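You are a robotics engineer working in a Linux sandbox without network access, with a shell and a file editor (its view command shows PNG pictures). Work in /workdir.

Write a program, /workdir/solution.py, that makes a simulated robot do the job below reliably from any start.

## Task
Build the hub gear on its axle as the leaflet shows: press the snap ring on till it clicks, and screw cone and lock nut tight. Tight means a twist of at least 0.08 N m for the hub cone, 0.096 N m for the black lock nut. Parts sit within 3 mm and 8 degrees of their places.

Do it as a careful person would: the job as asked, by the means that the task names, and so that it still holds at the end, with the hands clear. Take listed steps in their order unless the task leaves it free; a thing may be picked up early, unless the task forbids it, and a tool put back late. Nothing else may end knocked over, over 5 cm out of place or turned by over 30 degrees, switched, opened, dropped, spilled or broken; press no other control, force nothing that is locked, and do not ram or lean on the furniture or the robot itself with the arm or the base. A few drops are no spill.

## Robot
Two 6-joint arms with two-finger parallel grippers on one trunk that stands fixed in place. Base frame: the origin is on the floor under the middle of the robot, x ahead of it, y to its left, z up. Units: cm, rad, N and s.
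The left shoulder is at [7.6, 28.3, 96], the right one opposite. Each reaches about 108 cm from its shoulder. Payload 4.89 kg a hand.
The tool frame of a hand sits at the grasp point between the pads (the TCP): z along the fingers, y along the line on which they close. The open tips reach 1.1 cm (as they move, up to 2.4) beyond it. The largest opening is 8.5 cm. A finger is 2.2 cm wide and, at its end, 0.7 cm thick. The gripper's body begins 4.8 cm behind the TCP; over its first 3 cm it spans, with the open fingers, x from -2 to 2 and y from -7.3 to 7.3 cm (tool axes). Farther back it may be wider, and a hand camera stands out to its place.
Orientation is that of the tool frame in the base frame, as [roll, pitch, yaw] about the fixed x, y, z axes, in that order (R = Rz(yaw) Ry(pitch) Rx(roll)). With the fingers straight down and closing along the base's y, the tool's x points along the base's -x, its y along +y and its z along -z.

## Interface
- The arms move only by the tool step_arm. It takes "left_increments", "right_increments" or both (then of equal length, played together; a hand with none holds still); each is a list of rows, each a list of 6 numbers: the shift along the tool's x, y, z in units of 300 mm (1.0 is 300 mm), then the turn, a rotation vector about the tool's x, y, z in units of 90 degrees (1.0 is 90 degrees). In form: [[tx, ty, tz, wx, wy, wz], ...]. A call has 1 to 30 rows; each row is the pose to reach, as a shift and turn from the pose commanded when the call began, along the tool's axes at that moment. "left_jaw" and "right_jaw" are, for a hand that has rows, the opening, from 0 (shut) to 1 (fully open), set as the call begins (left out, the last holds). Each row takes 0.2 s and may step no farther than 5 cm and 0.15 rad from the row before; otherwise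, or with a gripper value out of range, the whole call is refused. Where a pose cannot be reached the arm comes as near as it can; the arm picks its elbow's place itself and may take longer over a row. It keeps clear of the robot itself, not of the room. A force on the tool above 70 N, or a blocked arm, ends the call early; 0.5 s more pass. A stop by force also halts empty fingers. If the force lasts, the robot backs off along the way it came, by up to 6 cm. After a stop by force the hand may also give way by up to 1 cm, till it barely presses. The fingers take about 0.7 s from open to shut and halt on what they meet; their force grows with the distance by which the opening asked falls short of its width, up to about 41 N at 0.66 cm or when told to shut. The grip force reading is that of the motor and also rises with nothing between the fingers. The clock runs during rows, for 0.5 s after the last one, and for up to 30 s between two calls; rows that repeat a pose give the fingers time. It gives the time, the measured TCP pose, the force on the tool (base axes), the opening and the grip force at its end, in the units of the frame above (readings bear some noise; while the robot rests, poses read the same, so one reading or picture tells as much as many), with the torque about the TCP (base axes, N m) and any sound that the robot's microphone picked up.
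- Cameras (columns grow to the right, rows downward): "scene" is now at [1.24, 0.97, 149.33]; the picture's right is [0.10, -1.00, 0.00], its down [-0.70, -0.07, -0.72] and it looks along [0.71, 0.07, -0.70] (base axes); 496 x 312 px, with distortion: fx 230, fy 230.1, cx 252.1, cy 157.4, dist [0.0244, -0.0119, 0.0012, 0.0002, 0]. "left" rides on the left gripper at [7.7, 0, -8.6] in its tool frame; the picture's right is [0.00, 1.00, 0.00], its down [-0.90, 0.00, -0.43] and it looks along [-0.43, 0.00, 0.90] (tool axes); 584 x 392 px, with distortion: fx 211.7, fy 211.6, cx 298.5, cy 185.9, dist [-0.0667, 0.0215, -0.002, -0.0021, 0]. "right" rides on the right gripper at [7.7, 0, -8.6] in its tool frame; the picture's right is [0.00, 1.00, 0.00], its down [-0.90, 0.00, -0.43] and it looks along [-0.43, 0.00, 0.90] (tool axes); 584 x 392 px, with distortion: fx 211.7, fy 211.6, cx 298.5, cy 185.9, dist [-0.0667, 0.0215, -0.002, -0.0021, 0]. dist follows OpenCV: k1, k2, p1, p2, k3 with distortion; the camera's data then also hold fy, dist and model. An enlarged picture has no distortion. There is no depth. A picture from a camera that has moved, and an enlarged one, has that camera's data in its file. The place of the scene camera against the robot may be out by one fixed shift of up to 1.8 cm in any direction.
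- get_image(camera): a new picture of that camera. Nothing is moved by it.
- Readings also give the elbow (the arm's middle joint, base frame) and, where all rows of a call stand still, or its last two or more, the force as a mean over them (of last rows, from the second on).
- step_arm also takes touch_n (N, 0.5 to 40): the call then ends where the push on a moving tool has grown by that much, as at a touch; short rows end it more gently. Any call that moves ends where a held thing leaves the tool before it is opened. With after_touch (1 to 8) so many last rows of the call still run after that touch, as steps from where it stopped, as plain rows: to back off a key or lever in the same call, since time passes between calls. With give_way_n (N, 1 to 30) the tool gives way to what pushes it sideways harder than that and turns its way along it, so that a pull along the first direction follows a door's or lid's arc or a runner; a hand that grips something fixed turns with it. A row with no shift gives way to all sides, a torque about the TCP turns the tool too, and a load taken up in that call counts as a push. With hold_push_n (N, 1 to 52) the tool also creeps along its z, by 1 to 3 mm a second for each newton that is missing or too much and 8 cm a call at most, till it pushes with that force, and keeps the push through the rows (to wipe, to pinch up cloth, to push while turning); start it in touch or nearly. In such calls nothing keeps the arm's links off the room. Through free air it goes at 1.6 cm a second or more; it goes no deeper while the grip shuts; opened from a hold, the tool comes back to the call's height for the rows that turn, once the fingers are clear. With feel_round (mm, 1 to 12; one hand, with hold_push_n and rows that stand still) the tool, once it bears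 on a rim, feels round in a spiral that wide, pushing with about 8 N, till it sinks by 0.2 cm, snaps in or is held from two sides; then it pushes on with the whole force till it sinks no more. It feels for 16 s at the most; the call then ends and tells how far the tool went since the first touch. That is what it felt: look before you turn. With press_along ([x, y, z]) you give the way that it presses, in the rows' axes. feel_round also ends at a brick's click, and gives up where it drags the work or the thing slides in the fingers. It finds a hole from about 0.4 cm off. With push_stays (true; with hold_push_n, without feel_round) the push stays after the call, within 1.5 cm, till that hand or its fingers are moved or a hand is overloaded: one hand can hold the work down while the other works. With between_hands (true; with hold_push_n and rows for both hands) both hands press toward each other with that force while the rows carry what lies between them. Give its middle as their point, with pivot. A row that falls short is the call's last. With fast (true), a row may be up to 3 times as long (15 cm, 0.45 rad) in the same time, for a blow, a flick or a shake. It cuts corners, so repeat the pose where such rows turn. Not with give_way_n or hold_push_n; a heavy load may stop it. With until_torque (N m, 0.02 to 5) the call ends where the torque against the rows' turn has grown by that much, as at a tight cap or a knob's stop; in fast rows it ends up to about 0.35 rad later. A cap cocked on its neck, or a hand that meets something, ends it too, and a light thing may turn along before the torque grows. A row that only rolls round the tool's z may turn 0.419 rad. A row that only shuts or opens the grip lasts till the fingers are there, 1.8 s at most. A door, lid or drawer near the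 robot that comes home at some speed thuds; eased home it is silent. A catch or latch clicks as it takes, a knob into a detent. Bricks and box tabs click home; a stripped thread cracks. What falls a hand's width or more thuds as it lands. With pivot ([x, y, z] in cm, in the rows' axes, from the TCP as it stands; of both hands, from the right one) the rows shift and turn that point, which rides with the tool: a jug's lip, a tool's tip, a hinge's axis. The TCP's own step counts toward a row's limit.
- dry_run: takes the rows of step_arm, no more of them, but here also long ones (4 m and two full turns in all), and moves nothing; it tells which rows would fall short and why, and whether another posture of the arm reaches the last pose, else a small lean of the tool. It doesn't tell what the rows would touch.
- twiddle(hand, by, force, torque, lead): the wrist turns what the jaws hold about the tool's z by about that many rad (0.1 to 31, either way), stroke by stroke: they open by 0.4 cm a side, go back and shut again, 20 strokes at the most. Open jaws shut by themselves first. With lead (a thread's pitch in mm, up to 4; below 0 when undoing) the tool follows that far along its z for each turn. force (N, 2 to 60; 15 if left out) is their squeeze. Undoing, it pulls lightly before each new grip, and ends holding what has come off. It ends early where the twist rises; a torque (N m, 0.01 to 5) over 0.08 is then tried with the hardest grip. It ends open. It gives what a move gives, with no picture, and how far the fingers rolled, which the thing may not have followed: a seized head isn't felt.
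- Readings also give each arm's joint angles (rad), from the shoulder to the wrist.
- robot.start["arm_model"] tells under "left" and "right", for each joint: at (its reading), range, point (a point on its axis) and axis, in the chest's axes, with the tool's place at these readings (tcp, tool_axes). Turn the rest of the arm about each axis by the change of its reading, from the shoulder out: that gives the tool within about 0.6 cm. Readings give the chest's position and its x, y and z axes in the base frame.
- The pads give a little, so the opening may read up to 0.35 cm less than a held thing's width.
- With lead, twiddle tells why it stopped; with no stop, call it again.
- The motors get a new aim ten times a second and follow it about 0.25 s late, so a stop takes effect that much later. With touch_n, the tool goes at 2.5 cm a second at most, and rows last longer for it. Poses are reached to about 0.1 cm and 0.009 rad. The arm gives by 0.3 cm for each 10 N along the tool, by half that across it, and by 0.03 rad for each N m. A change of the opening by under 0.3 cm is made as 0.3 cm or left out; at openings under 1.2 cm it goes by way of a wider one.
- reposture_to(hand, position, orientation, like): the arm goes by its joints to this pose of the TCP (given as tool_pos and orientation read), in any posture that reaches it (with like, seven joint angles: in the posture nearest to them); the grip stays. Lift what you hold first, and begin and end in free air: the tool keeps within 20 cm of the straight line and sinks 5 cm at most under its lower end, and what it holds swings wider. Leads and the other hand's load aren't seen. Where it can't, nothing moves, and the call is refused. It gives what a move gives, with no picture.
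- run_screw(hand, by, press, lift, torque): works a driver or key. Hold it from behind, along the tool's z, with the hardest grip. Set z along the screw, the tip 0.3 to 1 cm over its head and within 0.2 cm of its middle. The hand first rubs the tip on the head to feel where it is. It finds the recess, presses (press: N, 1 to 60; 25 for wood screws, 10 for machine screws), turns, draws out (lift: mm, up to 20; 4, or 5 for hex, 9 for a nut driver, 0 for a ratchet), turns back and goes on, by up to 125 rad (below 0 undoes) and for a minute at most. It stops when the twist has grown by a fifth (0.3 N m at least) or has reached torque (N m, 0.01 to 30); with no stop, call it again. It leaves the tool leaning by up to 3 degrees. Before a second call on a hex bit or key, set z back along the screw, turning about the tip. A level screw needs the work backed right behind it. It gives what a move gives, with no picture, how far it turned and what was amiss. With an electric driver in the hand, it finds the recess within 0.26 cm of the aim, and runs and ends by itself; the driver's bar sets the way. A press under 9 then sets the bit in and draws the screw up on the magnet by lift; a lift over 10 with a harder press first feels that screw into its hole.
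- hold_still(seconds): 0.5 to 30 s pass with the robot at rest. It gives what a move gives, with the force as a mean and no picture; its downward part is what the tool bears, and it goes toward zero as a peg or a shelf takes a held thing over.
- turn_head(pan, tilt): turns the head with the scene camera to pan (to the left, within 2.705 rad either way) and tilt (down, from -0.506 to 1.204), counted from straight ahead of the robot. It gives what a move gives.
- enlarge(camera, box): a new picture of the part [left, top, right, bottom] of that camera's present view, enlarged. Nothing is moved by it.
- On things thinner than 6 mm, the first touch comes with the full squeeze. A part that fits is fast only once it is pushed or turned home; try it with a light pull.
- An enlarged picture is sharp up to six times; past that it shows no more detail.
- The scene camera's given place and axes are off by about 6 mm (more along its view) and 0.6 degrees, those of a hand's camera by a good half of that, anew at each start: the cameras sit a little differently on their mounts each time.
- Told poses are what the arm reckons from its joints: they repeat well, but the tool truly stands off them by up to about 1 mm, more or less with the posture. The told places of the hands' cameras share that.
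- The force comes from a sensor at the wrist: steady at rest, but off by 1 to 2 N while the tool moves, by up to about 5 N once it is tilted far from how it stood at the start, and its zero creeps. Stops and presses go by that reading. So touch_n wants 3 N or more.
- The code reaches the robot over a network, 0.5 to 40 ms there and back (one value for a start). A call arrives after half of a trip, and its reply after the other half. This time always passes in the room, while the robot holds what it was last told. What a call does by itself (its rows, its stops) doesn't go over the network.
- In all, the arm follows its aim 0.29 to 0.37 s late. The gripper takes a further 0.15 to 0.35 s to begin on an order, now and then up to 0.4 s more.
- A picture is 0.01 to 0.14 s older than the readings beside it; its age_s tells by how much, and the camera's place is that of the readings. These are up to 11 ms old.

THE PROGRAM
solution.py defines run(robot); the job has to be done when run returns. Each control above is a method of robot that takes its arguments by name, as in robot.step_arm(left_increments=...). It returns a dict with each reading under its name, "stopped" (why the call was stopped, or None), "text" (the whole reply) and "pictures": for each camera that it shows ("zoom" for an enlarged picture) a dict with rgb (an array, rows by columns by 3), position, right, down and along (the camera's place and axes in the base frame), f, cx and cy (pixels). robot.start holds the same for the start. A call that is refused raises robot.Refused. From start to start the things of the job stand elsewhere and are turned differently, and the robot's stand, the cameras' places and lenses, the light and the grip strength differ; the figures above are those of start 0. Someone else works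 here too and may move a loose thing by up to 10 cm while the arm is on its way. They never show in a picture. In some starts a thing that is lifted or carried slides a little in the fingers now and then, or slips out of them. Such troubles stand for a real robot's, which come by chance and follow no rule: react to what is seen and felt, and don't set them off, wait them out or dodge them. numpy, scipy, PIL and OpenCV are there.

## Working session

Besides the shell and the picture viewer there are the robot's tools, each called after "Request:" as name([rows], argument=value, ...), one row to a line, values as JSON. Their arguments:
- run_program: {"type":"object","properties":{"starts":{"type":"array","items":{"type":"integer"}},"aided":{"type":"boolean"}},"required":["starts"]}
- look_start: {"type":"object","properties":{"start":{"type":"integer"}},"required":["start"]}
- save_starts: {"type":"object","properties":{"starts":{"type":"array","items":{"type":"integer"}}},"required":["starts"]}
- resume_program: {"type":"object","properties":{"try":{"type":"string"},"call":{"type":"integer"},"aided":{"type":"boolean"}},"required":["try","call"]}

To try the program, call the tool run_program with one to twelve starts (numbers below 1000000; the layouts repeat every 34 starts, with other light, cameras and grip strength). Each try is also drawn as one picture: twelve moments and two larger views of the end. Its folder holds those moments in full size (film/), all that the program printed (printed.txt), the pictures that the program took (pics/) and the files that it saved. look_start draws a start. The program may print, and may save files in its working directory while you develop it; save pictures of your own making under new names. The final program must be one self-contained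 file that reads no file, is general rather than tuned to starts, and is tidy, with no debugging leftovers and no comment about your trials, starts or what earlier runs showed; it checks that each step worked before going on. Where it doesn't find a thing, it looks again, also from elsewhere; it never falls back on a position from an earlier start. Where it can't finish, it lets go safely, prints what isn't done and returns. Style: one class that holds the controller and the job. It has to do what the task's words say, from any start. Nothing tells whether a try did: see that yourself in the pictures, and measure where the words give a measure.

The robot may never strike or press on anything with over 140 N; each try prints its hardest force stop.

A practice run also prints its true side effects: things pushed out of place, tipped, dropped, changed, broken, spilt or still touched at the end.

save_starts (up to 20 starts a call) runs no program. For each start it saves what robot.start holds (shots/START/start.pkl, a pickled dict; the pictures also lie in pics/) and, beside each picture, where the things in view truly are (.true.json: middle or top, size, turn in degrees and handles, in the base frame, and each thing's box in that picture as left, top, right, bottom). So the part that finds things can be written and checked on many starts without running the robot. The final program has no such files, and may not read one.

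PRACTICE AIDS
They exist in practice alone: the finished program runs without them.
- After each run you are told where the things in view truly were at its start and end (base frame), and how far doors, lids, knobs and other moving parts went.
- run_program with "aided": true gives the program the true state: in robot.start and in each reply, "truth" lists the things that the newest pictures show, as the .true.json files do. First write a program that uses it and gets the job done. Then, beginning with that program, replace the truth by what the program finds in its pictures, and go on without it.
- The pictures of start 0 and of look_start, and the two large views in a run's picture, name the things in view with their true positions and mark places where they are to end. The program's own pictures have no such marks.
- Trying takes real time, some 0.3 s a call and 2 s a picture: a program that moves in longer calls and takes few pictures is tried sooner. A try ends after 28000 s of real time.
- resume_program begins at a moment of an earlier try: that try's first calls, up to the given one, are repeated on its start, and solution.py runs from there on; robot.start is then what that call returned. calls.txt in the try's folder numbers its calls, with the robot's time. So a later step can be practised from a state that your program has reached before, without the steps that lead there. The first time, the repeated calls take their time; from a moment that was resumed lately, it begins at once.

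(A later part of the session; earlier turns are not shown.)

Request:
run_program(starts=[0], aided=true)

```text
start 0: the program ran to its end; ended at 15 s after 21 calls; force stops 0; side effects: none; picture: runs/003_start0/film.png
truly, at the start (base frame, cm): planet carrier middle [75.9, 4.6, 76.6], turned 98.0 degrees; sun gear middle [89.9, 19.4, 76.1], turned -90.0 degrees; planet gear middle [75.5, 10.4, 76.1], turned -90.0 degrees; planet gear middle [75.5, 15.4, 76.1], turned -90.0 degrees; planet gear middle [75.5, 20.4, 76.1], turned -90.0 degrees; planet gear middle [75.4, 25.4, 76.1], turned -90.0 degrees; carrier plate middle [81.9, 12.4, 76.4], turned -90.0 degrees; gear ring middle [83.7, 31.7, 76.3], turned 12.0 degrees; clutch middle [82.5, 19.7, 76.2], turned -90.0 degrees; clutch spring middle [69.8, 27.9, 74.7], turned 31.0 degrees; spring collar middle [78.1, 30.7, 76.2], turned -90.0 degrees; ball ring middle [89.0, -8.1, 75.9], turned -90.0 degrees; ball cage middle [89.3, -16.9, 76.3], turned -90.0 degrees; driver middle [95.3, -28.6, 75.7], turned 64.0 degrees; hub sprocket middle [78.8, -9.3, 76.1], turned -90.0 degrees; lock washer middle [74.4, -20.7, 76.2], turned -90.0 degrees
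truly, at the end (base frame, cm): planet carrier middle [75.9, 4.6, 76.6], turned 98.0 degrees; sun gear middle [89.9, 19.4, 76.1], turned -90.0 degrees; planet gear middle [75.5, 10.4, 76.1], turned -90.0 degrees; planet gear middle [75.5, 15.4, 76.1], turned -90.0 degrees; planet gear middle [75.5, 20.4, 76.1], turned -90.0 degrees; planet gear middle [75.4, 25.4, 76.1], turned -90.0 degrees; carrier plate middle [81.9, 12.4, 76.4], turned -90.0 degrees; gear ring middle [83.7, 31.7, 76.3], turned 12.0 degrees; clutch middle [82.5, 19.7, 76.2], turned -90.0 degrees; clutch spring middle [69.8, 27.9, 74.7], turned 31.0 degrees; spring collar middle [78.1, 30.7, 76.2], turned -90.0 degrees; ball ring middle [89.0, -8.1, 75.9], turned -90.0 degrees; ball cage middle [89.3, -16.9, 76.3], turned -90.0 degrees; driver middle [95.3, -28.6, 75.7], turned 64.0 degrees; hub sprocket middle [78.8, -9.3, 76.1], turned -90.0 degrees; lock washer middle [74.4, -20.7, 76.2], turned -90.0 degrees
', 'centre': [95.3, -28.6, 75.7], 'size': [5.0, 5.0, 2.3], 'yaw': 64.0, 'tilt': 23, 'foot_top_z': [73.3, 78.1]}, {'name': 'hub sprocket', 'centre': [78.8, -9.3, 76.1], 'size': [6.9, 6.9, 0.9], 'yaw': -90.0, 'tilt': 0, 'foot_top_z': [75.7, 76.6]}, {'name': 'lock washer', 'centre': [74.4, -20.7, 76.2], 'size': [2.0, 1.9, 0.2], 'yaw': -90.0, 'tilt': 0, 'foot_top_z': [76.1, 76.3]}]
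[{'name': 'planet carrier', 'centre': [75.9, 4.6, 76.6], 'size': [5.7, 5.7, 2.8], 'yaw': 98.0, 'tilt': 0, 'foot_top_z': [75.2, 77.9]}, {'name': 'sun gear', 'centre': [89.9, 19.4, 76.1], 'size': [1.5, 1.5, 1.0], 'yaw': -90.0, 'tilt': 0, 'foot_top_z': [75.6, 76.6]}, {'name': 'planet gear', 'centre': [75.5, 10.4, 76.1], 'size': [1.5, 1.5, 1.0], 'yaw': -90.0, 'tilt': 0, 'foot_top_z': [75.6, 76.6]}, {'name': 'planet gear', 'centre': [75.5, 15.4, 76.1], 'size': [1.5, 1.5, 1.0], 'yaw': -90.0, 'tilt': 0, 'foot_top_z': [75.6, 76.6]}, {'name': 'planet gear', 'centre': [75.5, 20.4, 76.1], 'size': [1.5, 1.5, 1.0], 'yaw': -90.0, 'tilt': 0, 'foot_top_z': [75.6, 76.6]}, {'name': 'planet gear', 'centre': [75.4, 25.4, 76.1], 'size': [1.5, 1.5, 1.0], 'yaw': -90.0, 'tilt': 0, 'foot_top_z': [75.6, 76.6]}, {'name': 'carrier plate', 'centre': [81.9, 12.4, 76.4], 'size': [4.4, 4.4, 0.9], 'yaw': -90.0, 'tilt': 0, 'foot_top_z': [76.0, 76.9]}, {'name': 'gear ring', 'centre': [83.7, 31.7, 76.3], 'size': [5.7, 5.7, 2.2], 'yaw': 12.0, 'tilt': 0, 'foot_top_z': [75.2, 77.4]}, {'name': 'clutch', 'centre': [82.5, 19.7, 76.2], 'size': [3.0, 3.0, 0.9], 'yaw': -90.0, 'tilt': 0, 'foot_top_z': [75.8, 76.7]}, {'name': 'clutch spring', 'centre': [69.8, 27.9, 74.7], 'size': [1.4, 1.4, 1.4], 'yaw': 31.0, 'tilt': 0, 'foot_top_z': [74.0, 75.4]}, {'name': 'spring collar', 'centre': [78.1, 30.7, 76.2], 'size': [1.6, 1.5, 0.4], 'yaw': -90.0, 'tilt': 0, 'foot_top_z': [76.0, 76.4]}, {'name': 'ball ring', 'centre': [89.0, -8.1, 75.9], 'size': [5.8, 5.8, 1.4], 'yaw': -90.0, 'tilt': 0, 'foot_top_z': [75.2, 76.5]}, {'name': 'ball cage', 'centre': [89.3, -16.9, 76.3], 'size': [4.7, 4.7, 0.5], 'yaw': -90.0, 'tilt': 0, 'foot_top_z': [76.0, 76.5]}, {'name': 'driver', 'centre': [95.3, -28.6, 75.7], 'size': [5.0, 5.0, 2.3], 'yaw':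 64.0, 'tilt': 23, 'foot_top_z': [73.3, 78.1]}, {'name': 'hub sprocket', 'centre': [78.8, -9.3, 76.1], 'size': [6.9, 6.9, 0.9], 'yaw': -90.0, 'tilt': 0, 'foot_top_z': [75.7, 76.6]}, {'name': 'lock washer', 'centre': [74.4, -20.7, 76.2], 'size': [2.0, 1.9, 0.2], 'yaw': -90.0, 'tilt': 0, 'foot_top_z': [76.1, 76.3]}]
```

```bash
cd /workdir; ls -R runs/003_start0 | head -100; cut -c1-300 runs/003_start0/printed.txt; cat runs/003_start0/calls.txt | cut -c1-200
```

```text
runs/003_start0:
b0.json
b0.png
b1.json
b1.png
b2.json
b2.png
b3.json
b3.png
board.json
board.png
bz0.json
bz0.png
bz1.json
bz1.png
bz2.json
bz2.png
bz3.json
bz3.png
calls.txt
film
film.png
l0.json
l0.png
leaf.json
leaf.png
lz0.json
lz0.png
lz1.json
lz1.png
lz2.json
lz2.png
lz3.json
lz3.png
pics
printed.txt
solution.py

runs/003_start0/film:
00_0s.png
01_0s.png
02_6s.png
03_6s.png
04_6s.png
05_6s.png
06_12s.png
07_12s.png
08_12s.png
09_12s.png
10_15s.png
11_15s.png

runs/003_start0/pics:
000_left.json
000_left.png
000_right.json
000_right.png
000_scene.json
000_scene.png
001_zoom.json
001_zoom.png
002_zoom.json
002_zoom.png
004_left.json
004_left.png
005_zoom.json
005_zoom.png
006_zoom.json
006_zoom.png
007_zoom.json
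007_zoom.png
008_zoom.json
008_zoom.png
011_left.json
011_left.png
012_zoom.json
012_zoom.png
014_left.json
014_left.png
015_zoom.json
015_zoom.png
017_left.json
017_left.png
018_zoom.json
018_zoom.png
022_right.json
022_right.png
023_zoom.json
023_zoom.png
[{'name': 'planet carrier', 'centre': [75.9, 4.6, 76.6], 'size': [5.7, 5.7, 2.8], 'yaw': 98.0, 'tilt': 0, 'foot_top_z': [75.2, 77.9]}, {'name': 'sun gear', 'centre': [89.9, 19.4, 76.1], 'size': [1.5, 1.5, 1.0], 'yaw': -90.0, 'tilt': 0, 'foot_top_z': [75.6, 76.6]}, {'name': 'planet gear', 'centre': [
0.4803657531738281
4.22 times; it has an f, cx and cy of its own
dict_keys(['stopped', 'text', '4.22 times; it has an f, cx and cy of its own', 'truth', 'pictures'])
{'position': array([  1.24,   0.97, 149.33]), 'right': array([ 0.0985, -0.9951,  0.    ]), 'down': array([-0.6956, -0.0689, -0.7151]), 'along': array([ 0.7116,  0.0704, -0.699 ]), 'f': 970.8, 'cx': 151.6, 'cy': 376.3, 'age_s': 0.029} (312, 496, 3)
1.6386635303497314
clock: 2.9
left_tool_pos: [85.0, 3.96, 99.97]
left_orientation: [3.138, 0.749, 3.14]
left_contact_force: [0.6, 0.1, 0.3]
left_wrist_torque: [-0.03, 0.17, -0.01]
left_gripper_width: 8.5
left_grip_force: 0.0
left_joint angles: [0.363, 0.742, 0.0, 1.255, 2.71, 1.817, 0.271]
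left_elbow: [32.61, 31.21, 127.3]
right_tool_pos: [53.36, -17.26, 109.6]
right_orientation: [3.141, 0.0, 3.14]
right_contact_force: [0.8, 0.0, 0.1]
right_wrist_torque: [0.0, 0.09, 0.01]
right_gripper_width: 8.5
right_grip_force: 0.1
right_joint angles: [0.229, 0.066, 0.0, 1.621, 1.688, 1.571, 0.23]
right_elbow: [8.6, -40.7, 138.41]
left joints allow a turn about the tool's z of: [3.316, -2.793]
chest position: [0.02, -0.01, 96.01]
chest axes: [[1.0, -0.0002, 0.0], [0.0002, 1.0, 0.0], [0.0, 0.0, 1.0]]
head pan, tilt: [0.099, 0.773]
dict_keys(['stopped', 'text', 'clock', 'left_tool_pos', 'left_orientation', 'left_contact_force', 'left_wrist_torque', 'left_gripper_width', 'left_grip_force', 'left_joint angles', 'left_elbow', 'right_tool_pos', 'right_orientation', 'right_contact_force', 'right_wrist_torque', 'right_gripper_width'
[{'name': 'planet carrier', 'centre': [75.9, 4.6, 76.6], 'size': [5.7, 5.7, 2.8], 'yaw': 98.0, 'tilt': 0, 'foot_top_z': [75.2, 77.9]}, {'name': 'sun gear', 'centre': [89.9, 19.4, 76.1], 'size': [1.5, 1.5, 1.0], 'yaw': -90.0, 'tilt': 0, 'foot_top_z': [75.6, 76.6]}, {'name': 'planet gear', 'centre': [
[{'name': 'planet carrier', 'centre': [75.9, 4.6, 76.6], 'size': [5.7, 5.7, 2.8], 'yaw': 98.0, 'tilt': 0, 'foot_top_z': [75.2, 77.9]}, {'name': 'sun gear', 'centre': [89.9, 19.4, 76.1], 'size': [1.5, 1.5, 1.0], 'yaw': -90.0, 'tilt': 0, 'foot_top_z': [75.6, 76.6]}, {'name': 'planet gear', 'centre': [
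[{'name': 'planet carrier', 'centre': [75.9, 4.6, 76.6], 'size': [5.7, 5.7, 2.8], 'yaw': 98.0, 'tilt': 0, 'foot_top_z': [75.2, 77.9]}, {'name': 'sun gear', 'centre': [89.9, 19.4, 76.1], 'size': [1.5, 1.5, 1.0], 'yaw': -90.0, 'tilt': 0, 'foot_top_z': [75.6, 76.6]}, {'name': 'planet gear', 'centre': [
[{'name': 'planet carrier', 'centre': [75.9, 4.6, 76.6], 'size': [5.7, 5.7, 2.8], 'yaw': 98.0, 'tilt': 0, 'foot_top_z': [75.2, 77.9]}, {'name': 'sun gear', 'centre': [89.9, 19.4, 76.1], 'size': [1.5, 1.5, 1.0], 'yaw': -90.0, 'tilt': 0, 'foot_top_z': [75.6, 76.6]}, {'name': 'planet gear', 'centre': [
[{'name': 'planet carrier', 'centre': [75.9, 4.6, 76.6], 'size': [5.7, 5.7, 2.8], 'yaw': 98.0, 'tilt': 0, 'foot_top_z': [75.2, 77.9]}, {'name': 'sun gear', 'centre': [89.9, 19.4, 76.1], 'size': [1.5, 1.5, 1.0], 'yaw': -90.0, 'tilt': 0, 'foot_top_z': [75.6, 76.6]}, {'name': 'planet gear', 'centre': [
1 0.1 s enlarge
2 0.1 s enlarge
3 2.9 s step_arm
4 3.0 s get_image
5 3.0 s enlarge
6 3.0 s enlarge
7 3.1 s enlarge
8 3.1 s enlarge
9 5.7 s step_arm
10 5.8 s get_image
11 5.8 s enlarge
12 7.4 s step_arm
13 7.5 s get_image
14 7.5 s enlarge
15 8.4 s step_arm
16 8.4 s get_image
17 8.5 s enlarge
18 12.1 s step_arm
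19 14.7 s step_arm
20 14.7 s get_image
21 14.8 s enlarge
```

View /workdir/runs/003_start0/film.png

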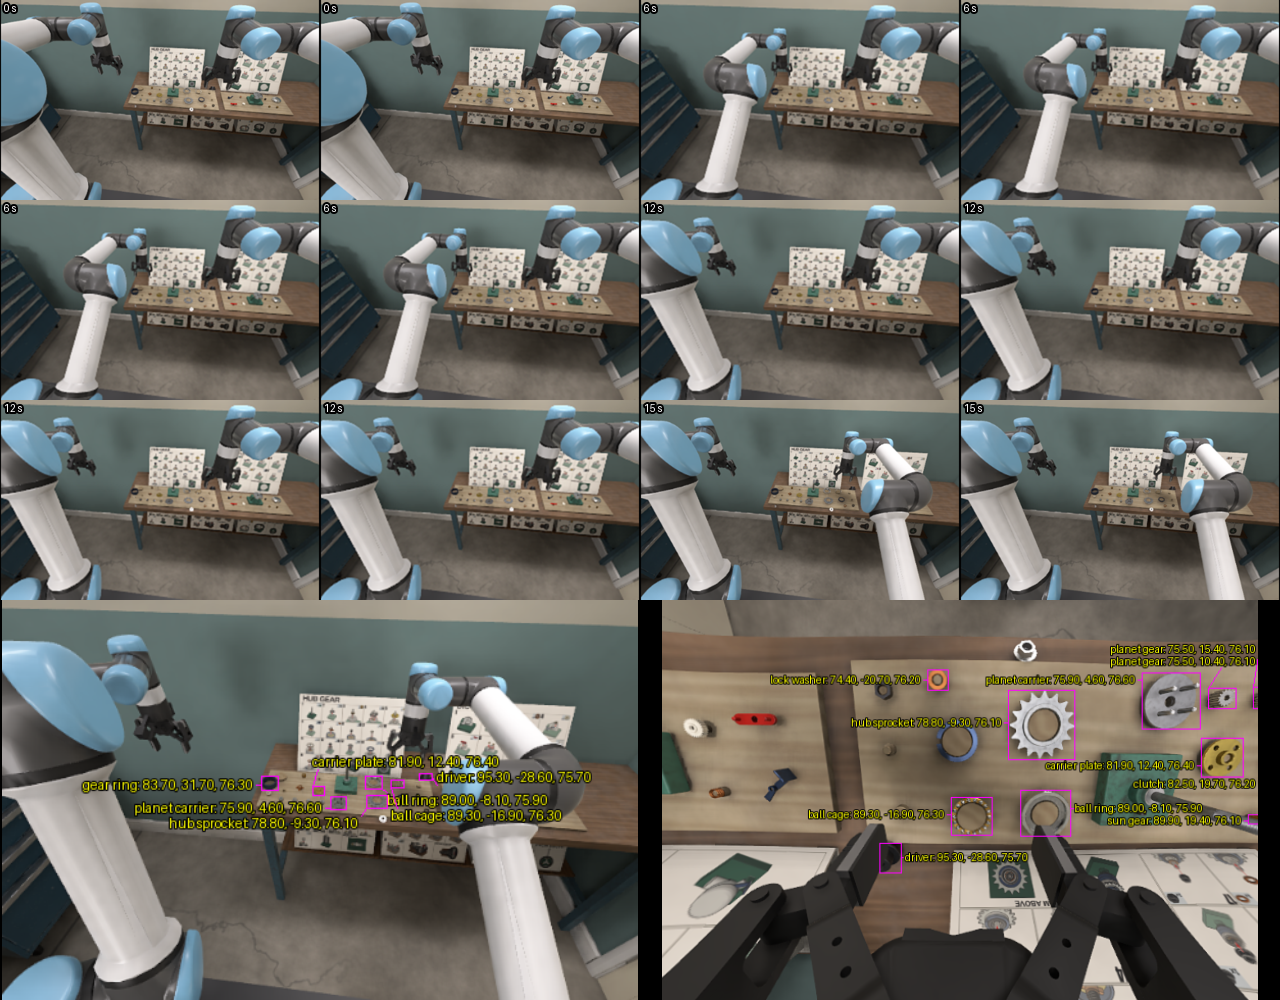

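```bash
cd /workdir; cat > dev/mont.py <<'E'
import cv2,numpy as np,sys
# usage: mont.py out cols scale rot files...
out,cols,scale,rot=sys.argv[1],int(sys.argv[2]),float(sys.argv[3]),int(sys.argv[4])
ims=[]
for f in sys.argv[5:]:
    i=cv2.imread(f)
    if rot: i=np.ascontiguousarray(i[::-1,::-1])
    i=cv2.resize(i,None,fx=scale,fy=scale,interpolation=cv2.INTER_CUBIC if scale>1 else cv2.INTER_AREA)
    cv2.putText(i,'/'.join(f.split('/')[-2:])[:-4],(3,12),0,0.42,(0,255,255),1,cv2.LINE_AA)
    ims.append(i)
H=max(i.shape[0] for i in ims);W=max(i.shape[1] for i in ims)
rows=(len(ims)+cols-1)//cols
o=np.zeros((rows*H,cols*W,3),np.uint8)
for k,i in enumerate(ims): o[k//cols*H:k//cols*H+i.shape[0],k%cols*W:k%cols*W+i.shape[1]]=i
cv2.imwrite(out,o)
E
R=runs/003_start0; python3 dev/mont.py pics/m.png 2 1.5 1 $R/l0.png $R/leaf.png $R/lz3.png $R/lz2.png $R/lz1.png $R/lz0.png;  python3 dev/mont.py pics/m2.png 2 1.3 1 $R/b0.png $R/bz0.png $R/b1.png $R/bz1.png $R/b2.png $R/bz2.png $R/b3.png $R/bz3.png
```

```text
(no output)
```

View /workdir/pics/m.png

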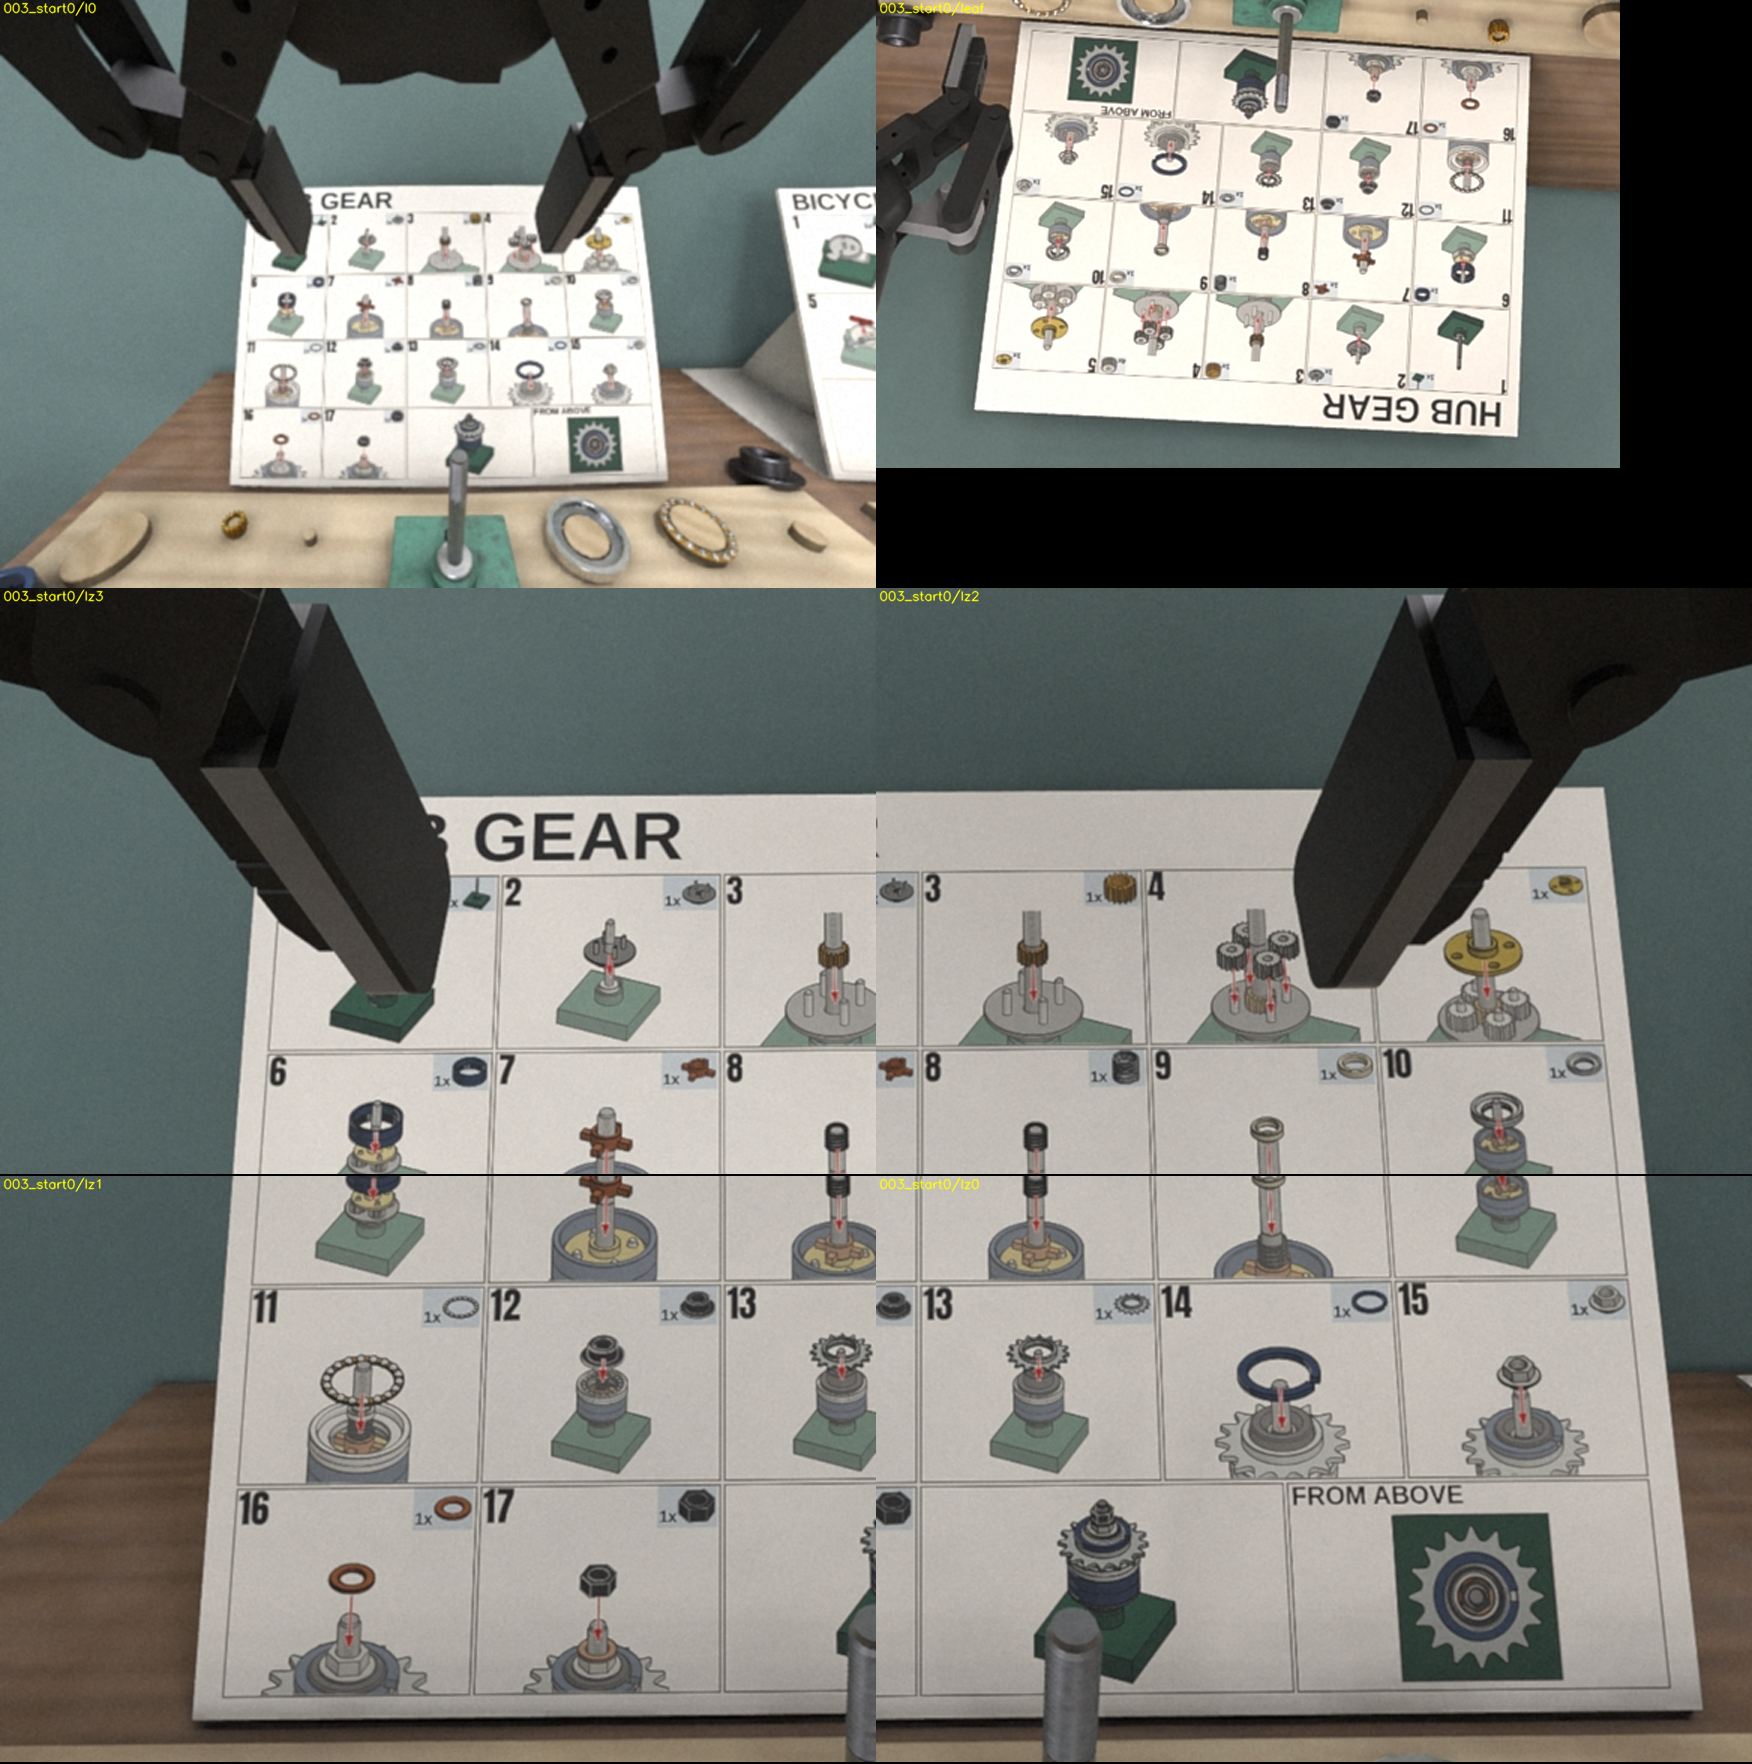

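View /workdir/pics/m2.png

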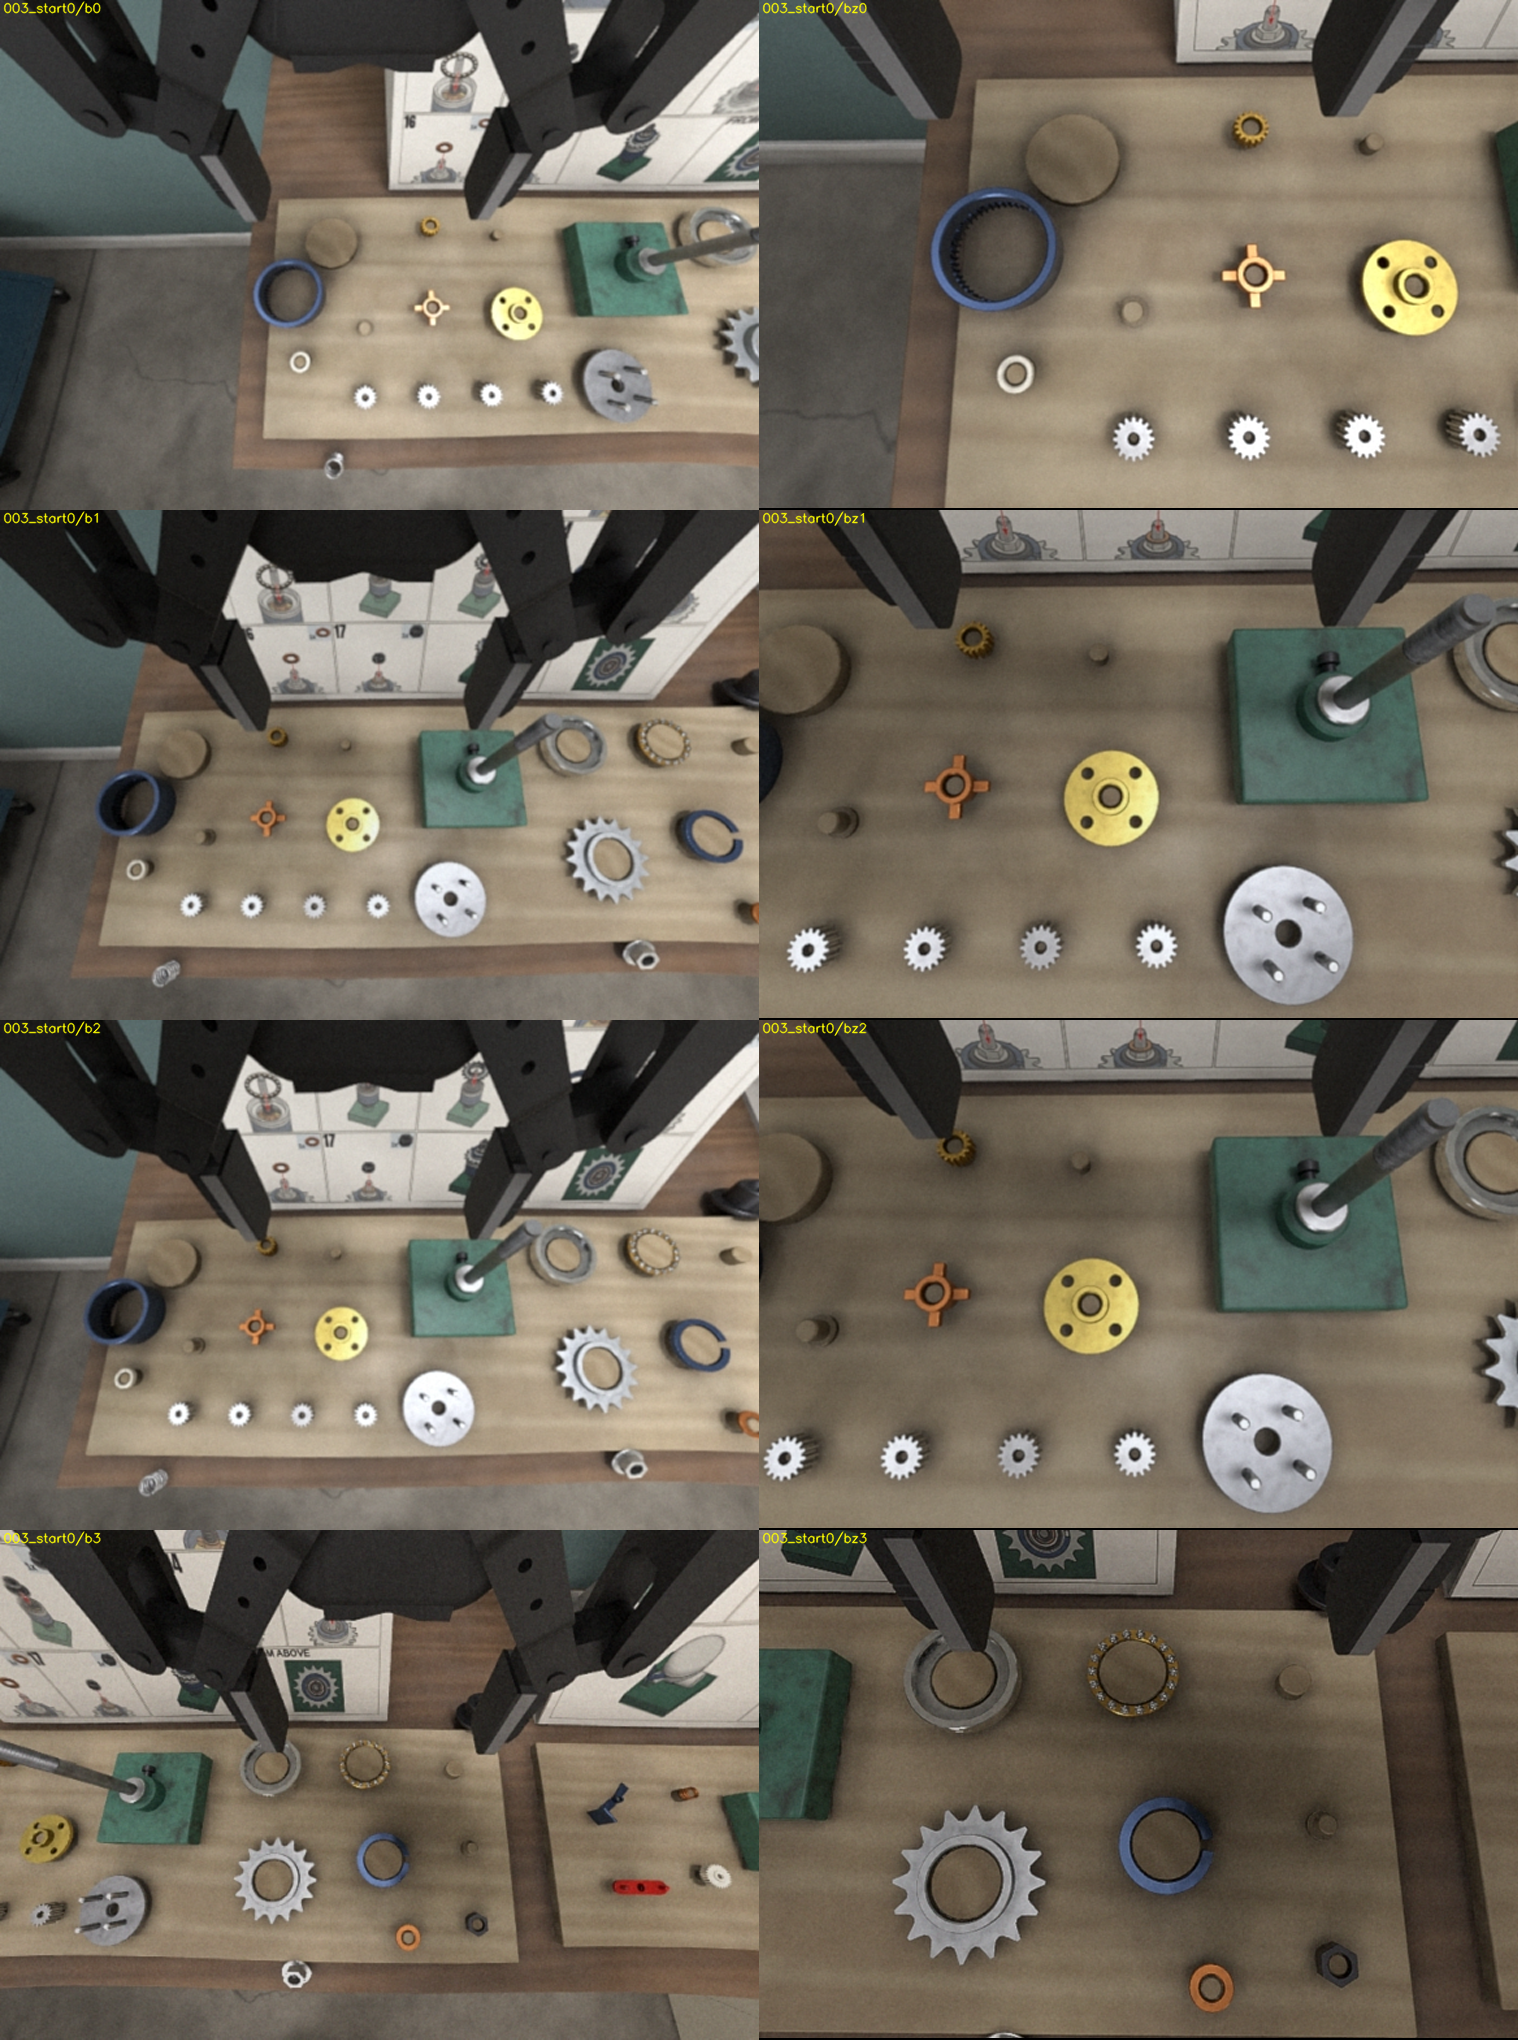

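```bash
cd /workdir; cat > dev/lay.py <<'E'
import json,numpy as np
def things(s):
    th={}
    for c in ['scene','left','right']:
        d=json.load(open(f'/workdir/shots/{s}/pics/000_{c}.true.json'))
        for t in d['things']:
            th[(t['name'],tuple(t['centre']))]=t
    return list(th.values())
FIX=['sun gear','carrier plate','clutch','spring collar','ball cage','hub sprocket','lock washer']
def frame(s,ref):
    T={t['name']:t for t in things(s)}
    n=[k for k in FIX if k in T]
    A=np.array([ref[k] for k in n]);Bq=np.array([T[k]['centre'][:2] for k in n])
    a=A-A.mean(0);b=Bq-Bq.mean(0)
    th=np.arctan2((a[:,0]*b[:,1]-a[:,1]*b[:,0]).sum(),(a*b).sum())
    R=np.array([[np.cos(th),-np.sin(th)],[np.sin(th),np.cos(th)]])
    return Bq.mean(0)-R@A.mean(0),th,R
ref={t['name']:np.array(t['centre'][:2])-[82,4] for t in things(0)}
if __name__=='__main__':
    acc={}
    for s in range(20):
        o,th,R=frame(s,ref)
        line=f'{s:2d} o={o.round(1)} th={np.degrees(th):5.1f} '
        pl=[]
        for t in things(s):
            p=R.T@(np.array(t['centre'][:2])-o)
            nm=t['name']
            if nm=='planet gear': nm+=str(int(round((p[1]-6.4)/5)))
            acc.setdefault(nm,[]).append([*p,t['centre'][2],(t['yaw']-np.degrees(th)+90+180)%360-180,t['tilt'],s,*t['centre'][:2]])
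        print(line,len(things(s)))
    np.set_printoptions(suppress=True,linewidth=150)
    for k,v in acc.items():
        v=np.array(v)
        if v[:,:2].std(0).max()<0.2: print(k,v[:,:4].mean(0).round(3),v[:,:4].std(0).round(2))
        else: print(k);print(v.round(1))
E
python3 dev/lay.py; python3 -c "
import json
for n in ['b1','b2']: print(json.load(open('runs/003_start0/%s.json'%n))['tool'])"
```

```text
 0 o=[82.  4.] th= -0.0  16
 1 o=[80.6 -4.1] th=-10.0  16
 2 o=[78.8 11.5] th=  9.0  16
 3 o=[82.9 10.6] th=  4.8  16
 4 o=[70.3 23.3] th= 10.4  16
 5 o=[76.1 19.1] th=  5.9  16
 6 o=[86.7 17.5] th=  5.0  16
 7 o=[ 81.2 -18.7] th=-13.7  16
 8 o=[ 79.3 -14. ] th= -8.2  16
 9 o=[84.9 14. ] th=  2.7  16
10 o=[81.3 11.1] th=  4.8  16
11 o=[73.  -5.3] th= -5.3  16
12 o=[ 71.8 -11.2] th=-13.5  16
13 o=[78.1 19.2] th=  5.7  16
14 o=[88.8 14.7] th=  5.5  16
15 o=[77.  9.] th= -1.4  16
16 o=[74.5 15.7] th=  9.6  16
17 o=[77.6  4. ] th=  3.3  16
18 o=[74.2  0.6] th= -5.8  16
19 o=[74.3 10.9] th=  4.4  16
planet carrier
[[  -6.1    0.6   76.6 -172.     0.     0.    75.9    4.6]
 [   7.2    9.1   76.6    0.     0.     1.    89.3    3.6]
 [   7.2    9.1   76.6   -0.     0.     2.    84.5   21.7]
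 [  15.3   24.4   75.4 -102.8    0.     3.    96.1   36.2]
 [  14.3   24.6   75.4  156.6    0.     4.    79.9   50.1]
 [   7.2    9.1   76.6    0.1    0.     5.    82.3   28.9]
 [   7.2    9.1   76.6   -0.     0.     6.    93.1   27.2]
 [  14.9   25.4   75.4  -66.3    0.     7.   101.7    2.5]
 [   7.3    9.1   76.6    0.2    0.     8.    87.8   -6. ]
 [   7.2    9.1   76.6    0.3    0.     9.    91.7   23.5]
 [   7.2    9.1   76.6    0.2    0.    10.    87.8   20.7]
 [   7.2    9.2   76.6    0.3    0.    11.    81.1    3.1]
 [   7.2    9.1   76.6    0.5    0.    12.    81.    -4. ]
 [  -6.3   -2.6   76.6  156.3    0.    13.    72.1   16. ]
 [   7.2    9.1   76.6    0.5    0.    14.    95.1   24.5]
 [   7.2    9.1   76.6    0.4    0.    15.    84.4   18. ]
 [  -5.9    0.1   76.6   56.4    0.    16.    68.7   14.8]
 [   1.8   24.9   76.7  -42.3    3.    17.    78.    28.9]
 [  -9.7   -1.6   76.6    6.8    0.    18.    64.3    0. ]
 [  15.4   27.4   75.4 -138.4    0.    19.    87.6   39.4]]
sun gear [ 7.885 15.421 76.1    0.286] [0.02 0.02 0.   0.25]
planet gear0 [-6.49   6.374 76.1    0.286] [0.03 0.04 0.   0.25]
planet gear1 [-6.517 11.36  76.1    0.286] [0.03 0.03 0.   0.25]
planet gear2 [-6.524 16.379 76.1    0.286] [0.04 0.02 0.   0.25]
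planet gear3 [-6.556 21.365 76.1    0.286] [0.04 0.03 0.   0.25]
carrier plate [-0.099  8.372 76.4    0.286] [0.02 0.02 0.   0.25]
gear ring
[[   1.7   27.7   76.3  102.     0.     0.    83.7   31.7]
 [  12.9   25.5   75.9  -62.    17.     1.    97.8   18.7]
 [  10.9   27.1   76.3   43.     0.     2.    85.3   40. ]
 [   3.4   29.3   76.3   64.2    0.     3.    83.8   40.1]
 [   3.    30.4   76.2    9.6   25.     4.    67.8   53.7]
 [  13.6   24.5   75.8   16.1   14.     5.    87.1   44.8]
 [   6.5   24.4   76.3   -0.     0.     6.    91.    42.4]
 [   2.2   27.6   76.3  132.7    0.     7.    89.8    7.6]
 [  12.5   24.8   76.    -8.8   20.     8.    95.2    8.8]
 [  12.7   24.5   75.9 -160.7   18.     9.    96.5   39.1]
 [  13.3   25.4   75.8  -71.8   15.    10.    92.5   37.5]
 [   6.5   24.5   76.3    0.3    0.    11.    81.8   18.4]
 [  15.2   28.1   75.1   29.5    0.    12.    93.2   12.6]
 [  14.3   28.3   75.1  -41.7    0.    13.    89.5   48.7]
 [  14.3   29.3   75.1 -104.5    0.    14.   100.3   45.3]
 [   6.4   24.4   76.3    0.4    0.    15.    84.    33.3]
 [   7.1    9.4   76.3  -97.6    0.    16.    79.9   26.1]
 [  12.    25.7   76.1  -68.3   23.    17.    88.1   30.3]
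 [   6.5   24.4   76.3   -0.2    0.    18.    83.1   24.3]
 [   6.5   24.4   76.3    0.6    0.    19.    78.9   35.7]]
clutch [ 0.472 15.688 76.2    0.286] [0.03 0.03 0.   0.25]
clutch spring
[[ -12.2   23.9   74.7  121.     0.     0.    69.8   27.9]
 [  -4.3    0.2   75.9    0.     0.     1.    76.4   -3.2]
 [   3.    19.3   75.9  -62.     0.     2.    78.7   31.1]
 [  -7.7    1.2   75.9   33.2    0.     3.    75.1   11.1]
 [  -9.5   24.5   75.9  131.6    0.     4.    56.6   45.7]
 [   2.9   27.6   75.9 -164.9    0.     5.    76.1   46.8]
 [  12.1   25.2   74.7  180.    90.     6.    96.6   43.6]
 [ -10.9   16.7   74.7  -67.3    0.     7.    74.5    0.1]
 [   5.4   21.3   75.9   -5.8    0.     8.    87.7    6.3]
 [  -1.7   30.8   74.7    1.3    0.     9.    81.8   44.7]
 [  -6.6   31.    74.7 -171.8    0.    10.    72.2   41.4]
 [  -1.    30.8   74.7  119.3    0.    11.    74.9   25.4]
 [  -6.1   30.7   74.7  -40.5    0.    12.    73.    20.1]
 [  -3.7   13.9   75.9    2.3    0.    13.    73.    32.6]
 [  -9.3   10.2   75.9 -174.5    0.    14.    78.6   24. ]
 [  12.6   22.4   74.7  -75.6    0.    15.    90.1   31.1]
 [ -10.9    8.7   74.7    5.4    0.    16.    62.3   22.4]
 [  -8.    25.9   75.9 -117.3    0.    17.    68.1   29.4]
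 [  15.2   26.2   74.7  -93.2    0.    18.    91.9   25.2]
 [  -6.9   -1.2   75.9  -87.4    0.    19.    67.5    9.2]]
spring collar [-3.867 26.677 76.2    0.286] [0.03 0.02 0.   0.25]
ball ring
[[   7.   -12.1   75.9    0.     0.     0.    89.    -8.1]
 [   7.   -12.1   75.9    0.     0.     1.    85.4  -17.3]
 [   7.   -12.1   75.9   -0.     0.     2.    87.6    0.7]
 [   6.9  -12.1   75.9    0.2    0.     3.    90.8   -0.9]
 [   7.1    8.5   75.9 -103.4    0.     4.    75.8   32.9]
 [  -9.4   -0.1   75.9  108.1    0.     5.    66.7   18. ]
 [   7.   -12.    75.9   -0.     0.     6.    94.7    6.1]
 [   7.   -12.1   75.9    0.7    0.     7.    85.1  -32.1]
 [  -8.5   -3.    75.9  174.2    0.     8.    70.5  -15.7]
 [  -7.4   -3.4   75.9   98.3    0.     9.    77.7   10.3]
 [  15.7  -32.    74.7  -79.8    0.    10.    99.6  -19.5]
 [  -6.2   -5.3   75.9  -93.7    0.    11.    66.4  -10. ]
 [   7.   -12.1   75.9    0.5    0.    12.    75.8  -24.5]
 [   7.   -12.1   75.9    0.3    0.    13.    86.2    7.8]
 [  -8.    -1.9   75.9 -109.5    0.    14.    81.    12.1]
 [  -7.4   -4.    75.9   16.4    0.    15.    69.5    5.2]
 [   7.   -12.1   75.9    0.4    0.    16.    83.4    4.9]
 [  15.9  -29.8   74.7  -68.3    0.    17.    95.2  -24.9]
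 [   6.9  -12.1   75.9   -0.2    0.    18.    79.8  -12.1]
 [   7.   -12.1   75.9    0.6    0.    19.    82.2   -0.6]]
ball cage [  7.31  -20.897  76.3     0.286] [0.02 0.02 0.   0.25]
driver
[[  13.3  -32.6   75.7  154.    23.     0.    95.3  -28.6]
 [  12.6  -31.5   75.9   27.    32.     1.    87.6  -37.4]
 [  13.2  -28.4   75.7  -26.    24.     2.    96.3  -14.4]
 [  15.3  -32.8   75.2   60.2    0.     3.   100.9  -20.8]
 [  10.9  -28.3   76.3   61.6    0.     4.    86.2   -2.6]
 [   7.   -29.2   76.3    0.1    0.     5.    86.1   -9.3]
 [  10.8  -31.2   76.3  -50.     0.     6.   100.2  -12.7]
 [   7.1  -29.3   76.3    0.7    0.     7.    81.1  -48.8]
 [  14.6  -32.4   75.2  128.2    0.     8.    89.2  -48.1]
 [  14.2  -31.4   75.2  -12.7    0.     9.   100.6  -16.7]
 [   7.1  -29.3   76.3    0.2    0.    10.    90.8  -17.5]
 [  10.3  -31.3   76.3   12.3    0.    11.    80.4  -37.5]
 [  12.5  -32.2   75.9    6.5   34.    12.    76.5  -45.4]
 [   3.9  -30.8   76.3  168.3    0.    13.    85.   -11.1]
 [  14.8  -30.8   75.2  119.5    0.    14.   106.5  -14.5]
 [  12.4  -29.3   76.   -17.6   35.    15.    88.7  -20.5]
 [   7.   -29.2   76.3    0.4    0.    16.    86.3  -12. ]
 [   2.7  -31.2   76.3  164.7    0.    17.    82.1  -27. ]
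 [  11.3  -29.8   76.3   79.8    0.    18.    82.4  -30.1]
 [  14.5  -28.3   75.2 -128.4    0.    19.    90.9  -16.2]]
hub sprocket [ -3.212 -13.322  76.1     0.286] [0.03 0.02 0.   0.25]
lock washer [ -7.588 -24.639  76.2     0.286] [0.02 0.03 0.   0.25]
{'left_tool_pos': [85.88, 10.99, 89.97], 'left_orientation': [3.14, -0.195, 3.14], 'left_contact_force': [-0.4, -0.4, -0.2], 'left_wrist_torque': [0.07, -0.07, -0.02], 'left_gripper_width': 8.5, 'left_grip_force': 0.1, 'left_joint angles': [0.202, 1.319, 0.0, 0.019, 1.147, 1.534, 0.197], 'left_elbow': [46.21, 33.0, 106.59], 'right_tool_pos': [53.33, -17.23, 109.62], 'right_orientation': [3.141, 0.0, 3.14], 'right_contact_force': [0.6, -0.2, 0.1], 'right_wrist_torque': [0.03, 0.07, 0.02], 'right_gripper_width': 8.5, 'right_grip_force': 0.1, 'right_joint angles': [0.229, 0.066, 0.0, 1.621, 1.688, 1.571, 0.23], 'right_elbow': [8.6, -40.7, 138.41]}
{'left_tool_pos': [85.73, 10.06, 89.93], 'left_orientation': [-3.14, -0.19, 3.14], 'left_contact_force': [-0.1, 0.1, -1.3], 'left_wrist_torque': [0.0, 0.0, 0.0], 'left_gripper_width': 8.5, 'left_grip_force': 0.1, 'left_joint angles': [0.213, 1.319, 0.0, 0.019, 1.154, 1.531, 0.208], 'left_elbow': [46.08, 32.59, 106.59], 'right_tool_pos': [53.33, -17.21, 109.61], 'right_orientation': [3.141, 0.0, 3.14], 'right_contact_force': [0.6, -0.3, -0.1], 'right_wrist_torque': [0.04, 0.07, 0.02], 'right_gripper_width': 8.5, 'right_grip_force': 0.0, 'right_joint angles': [0.229, 0.066, 0.0, 1.621, 1.688, 1.571, 0.23], 'right_elbow': [8.6, -40.7, 138.41]}
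```

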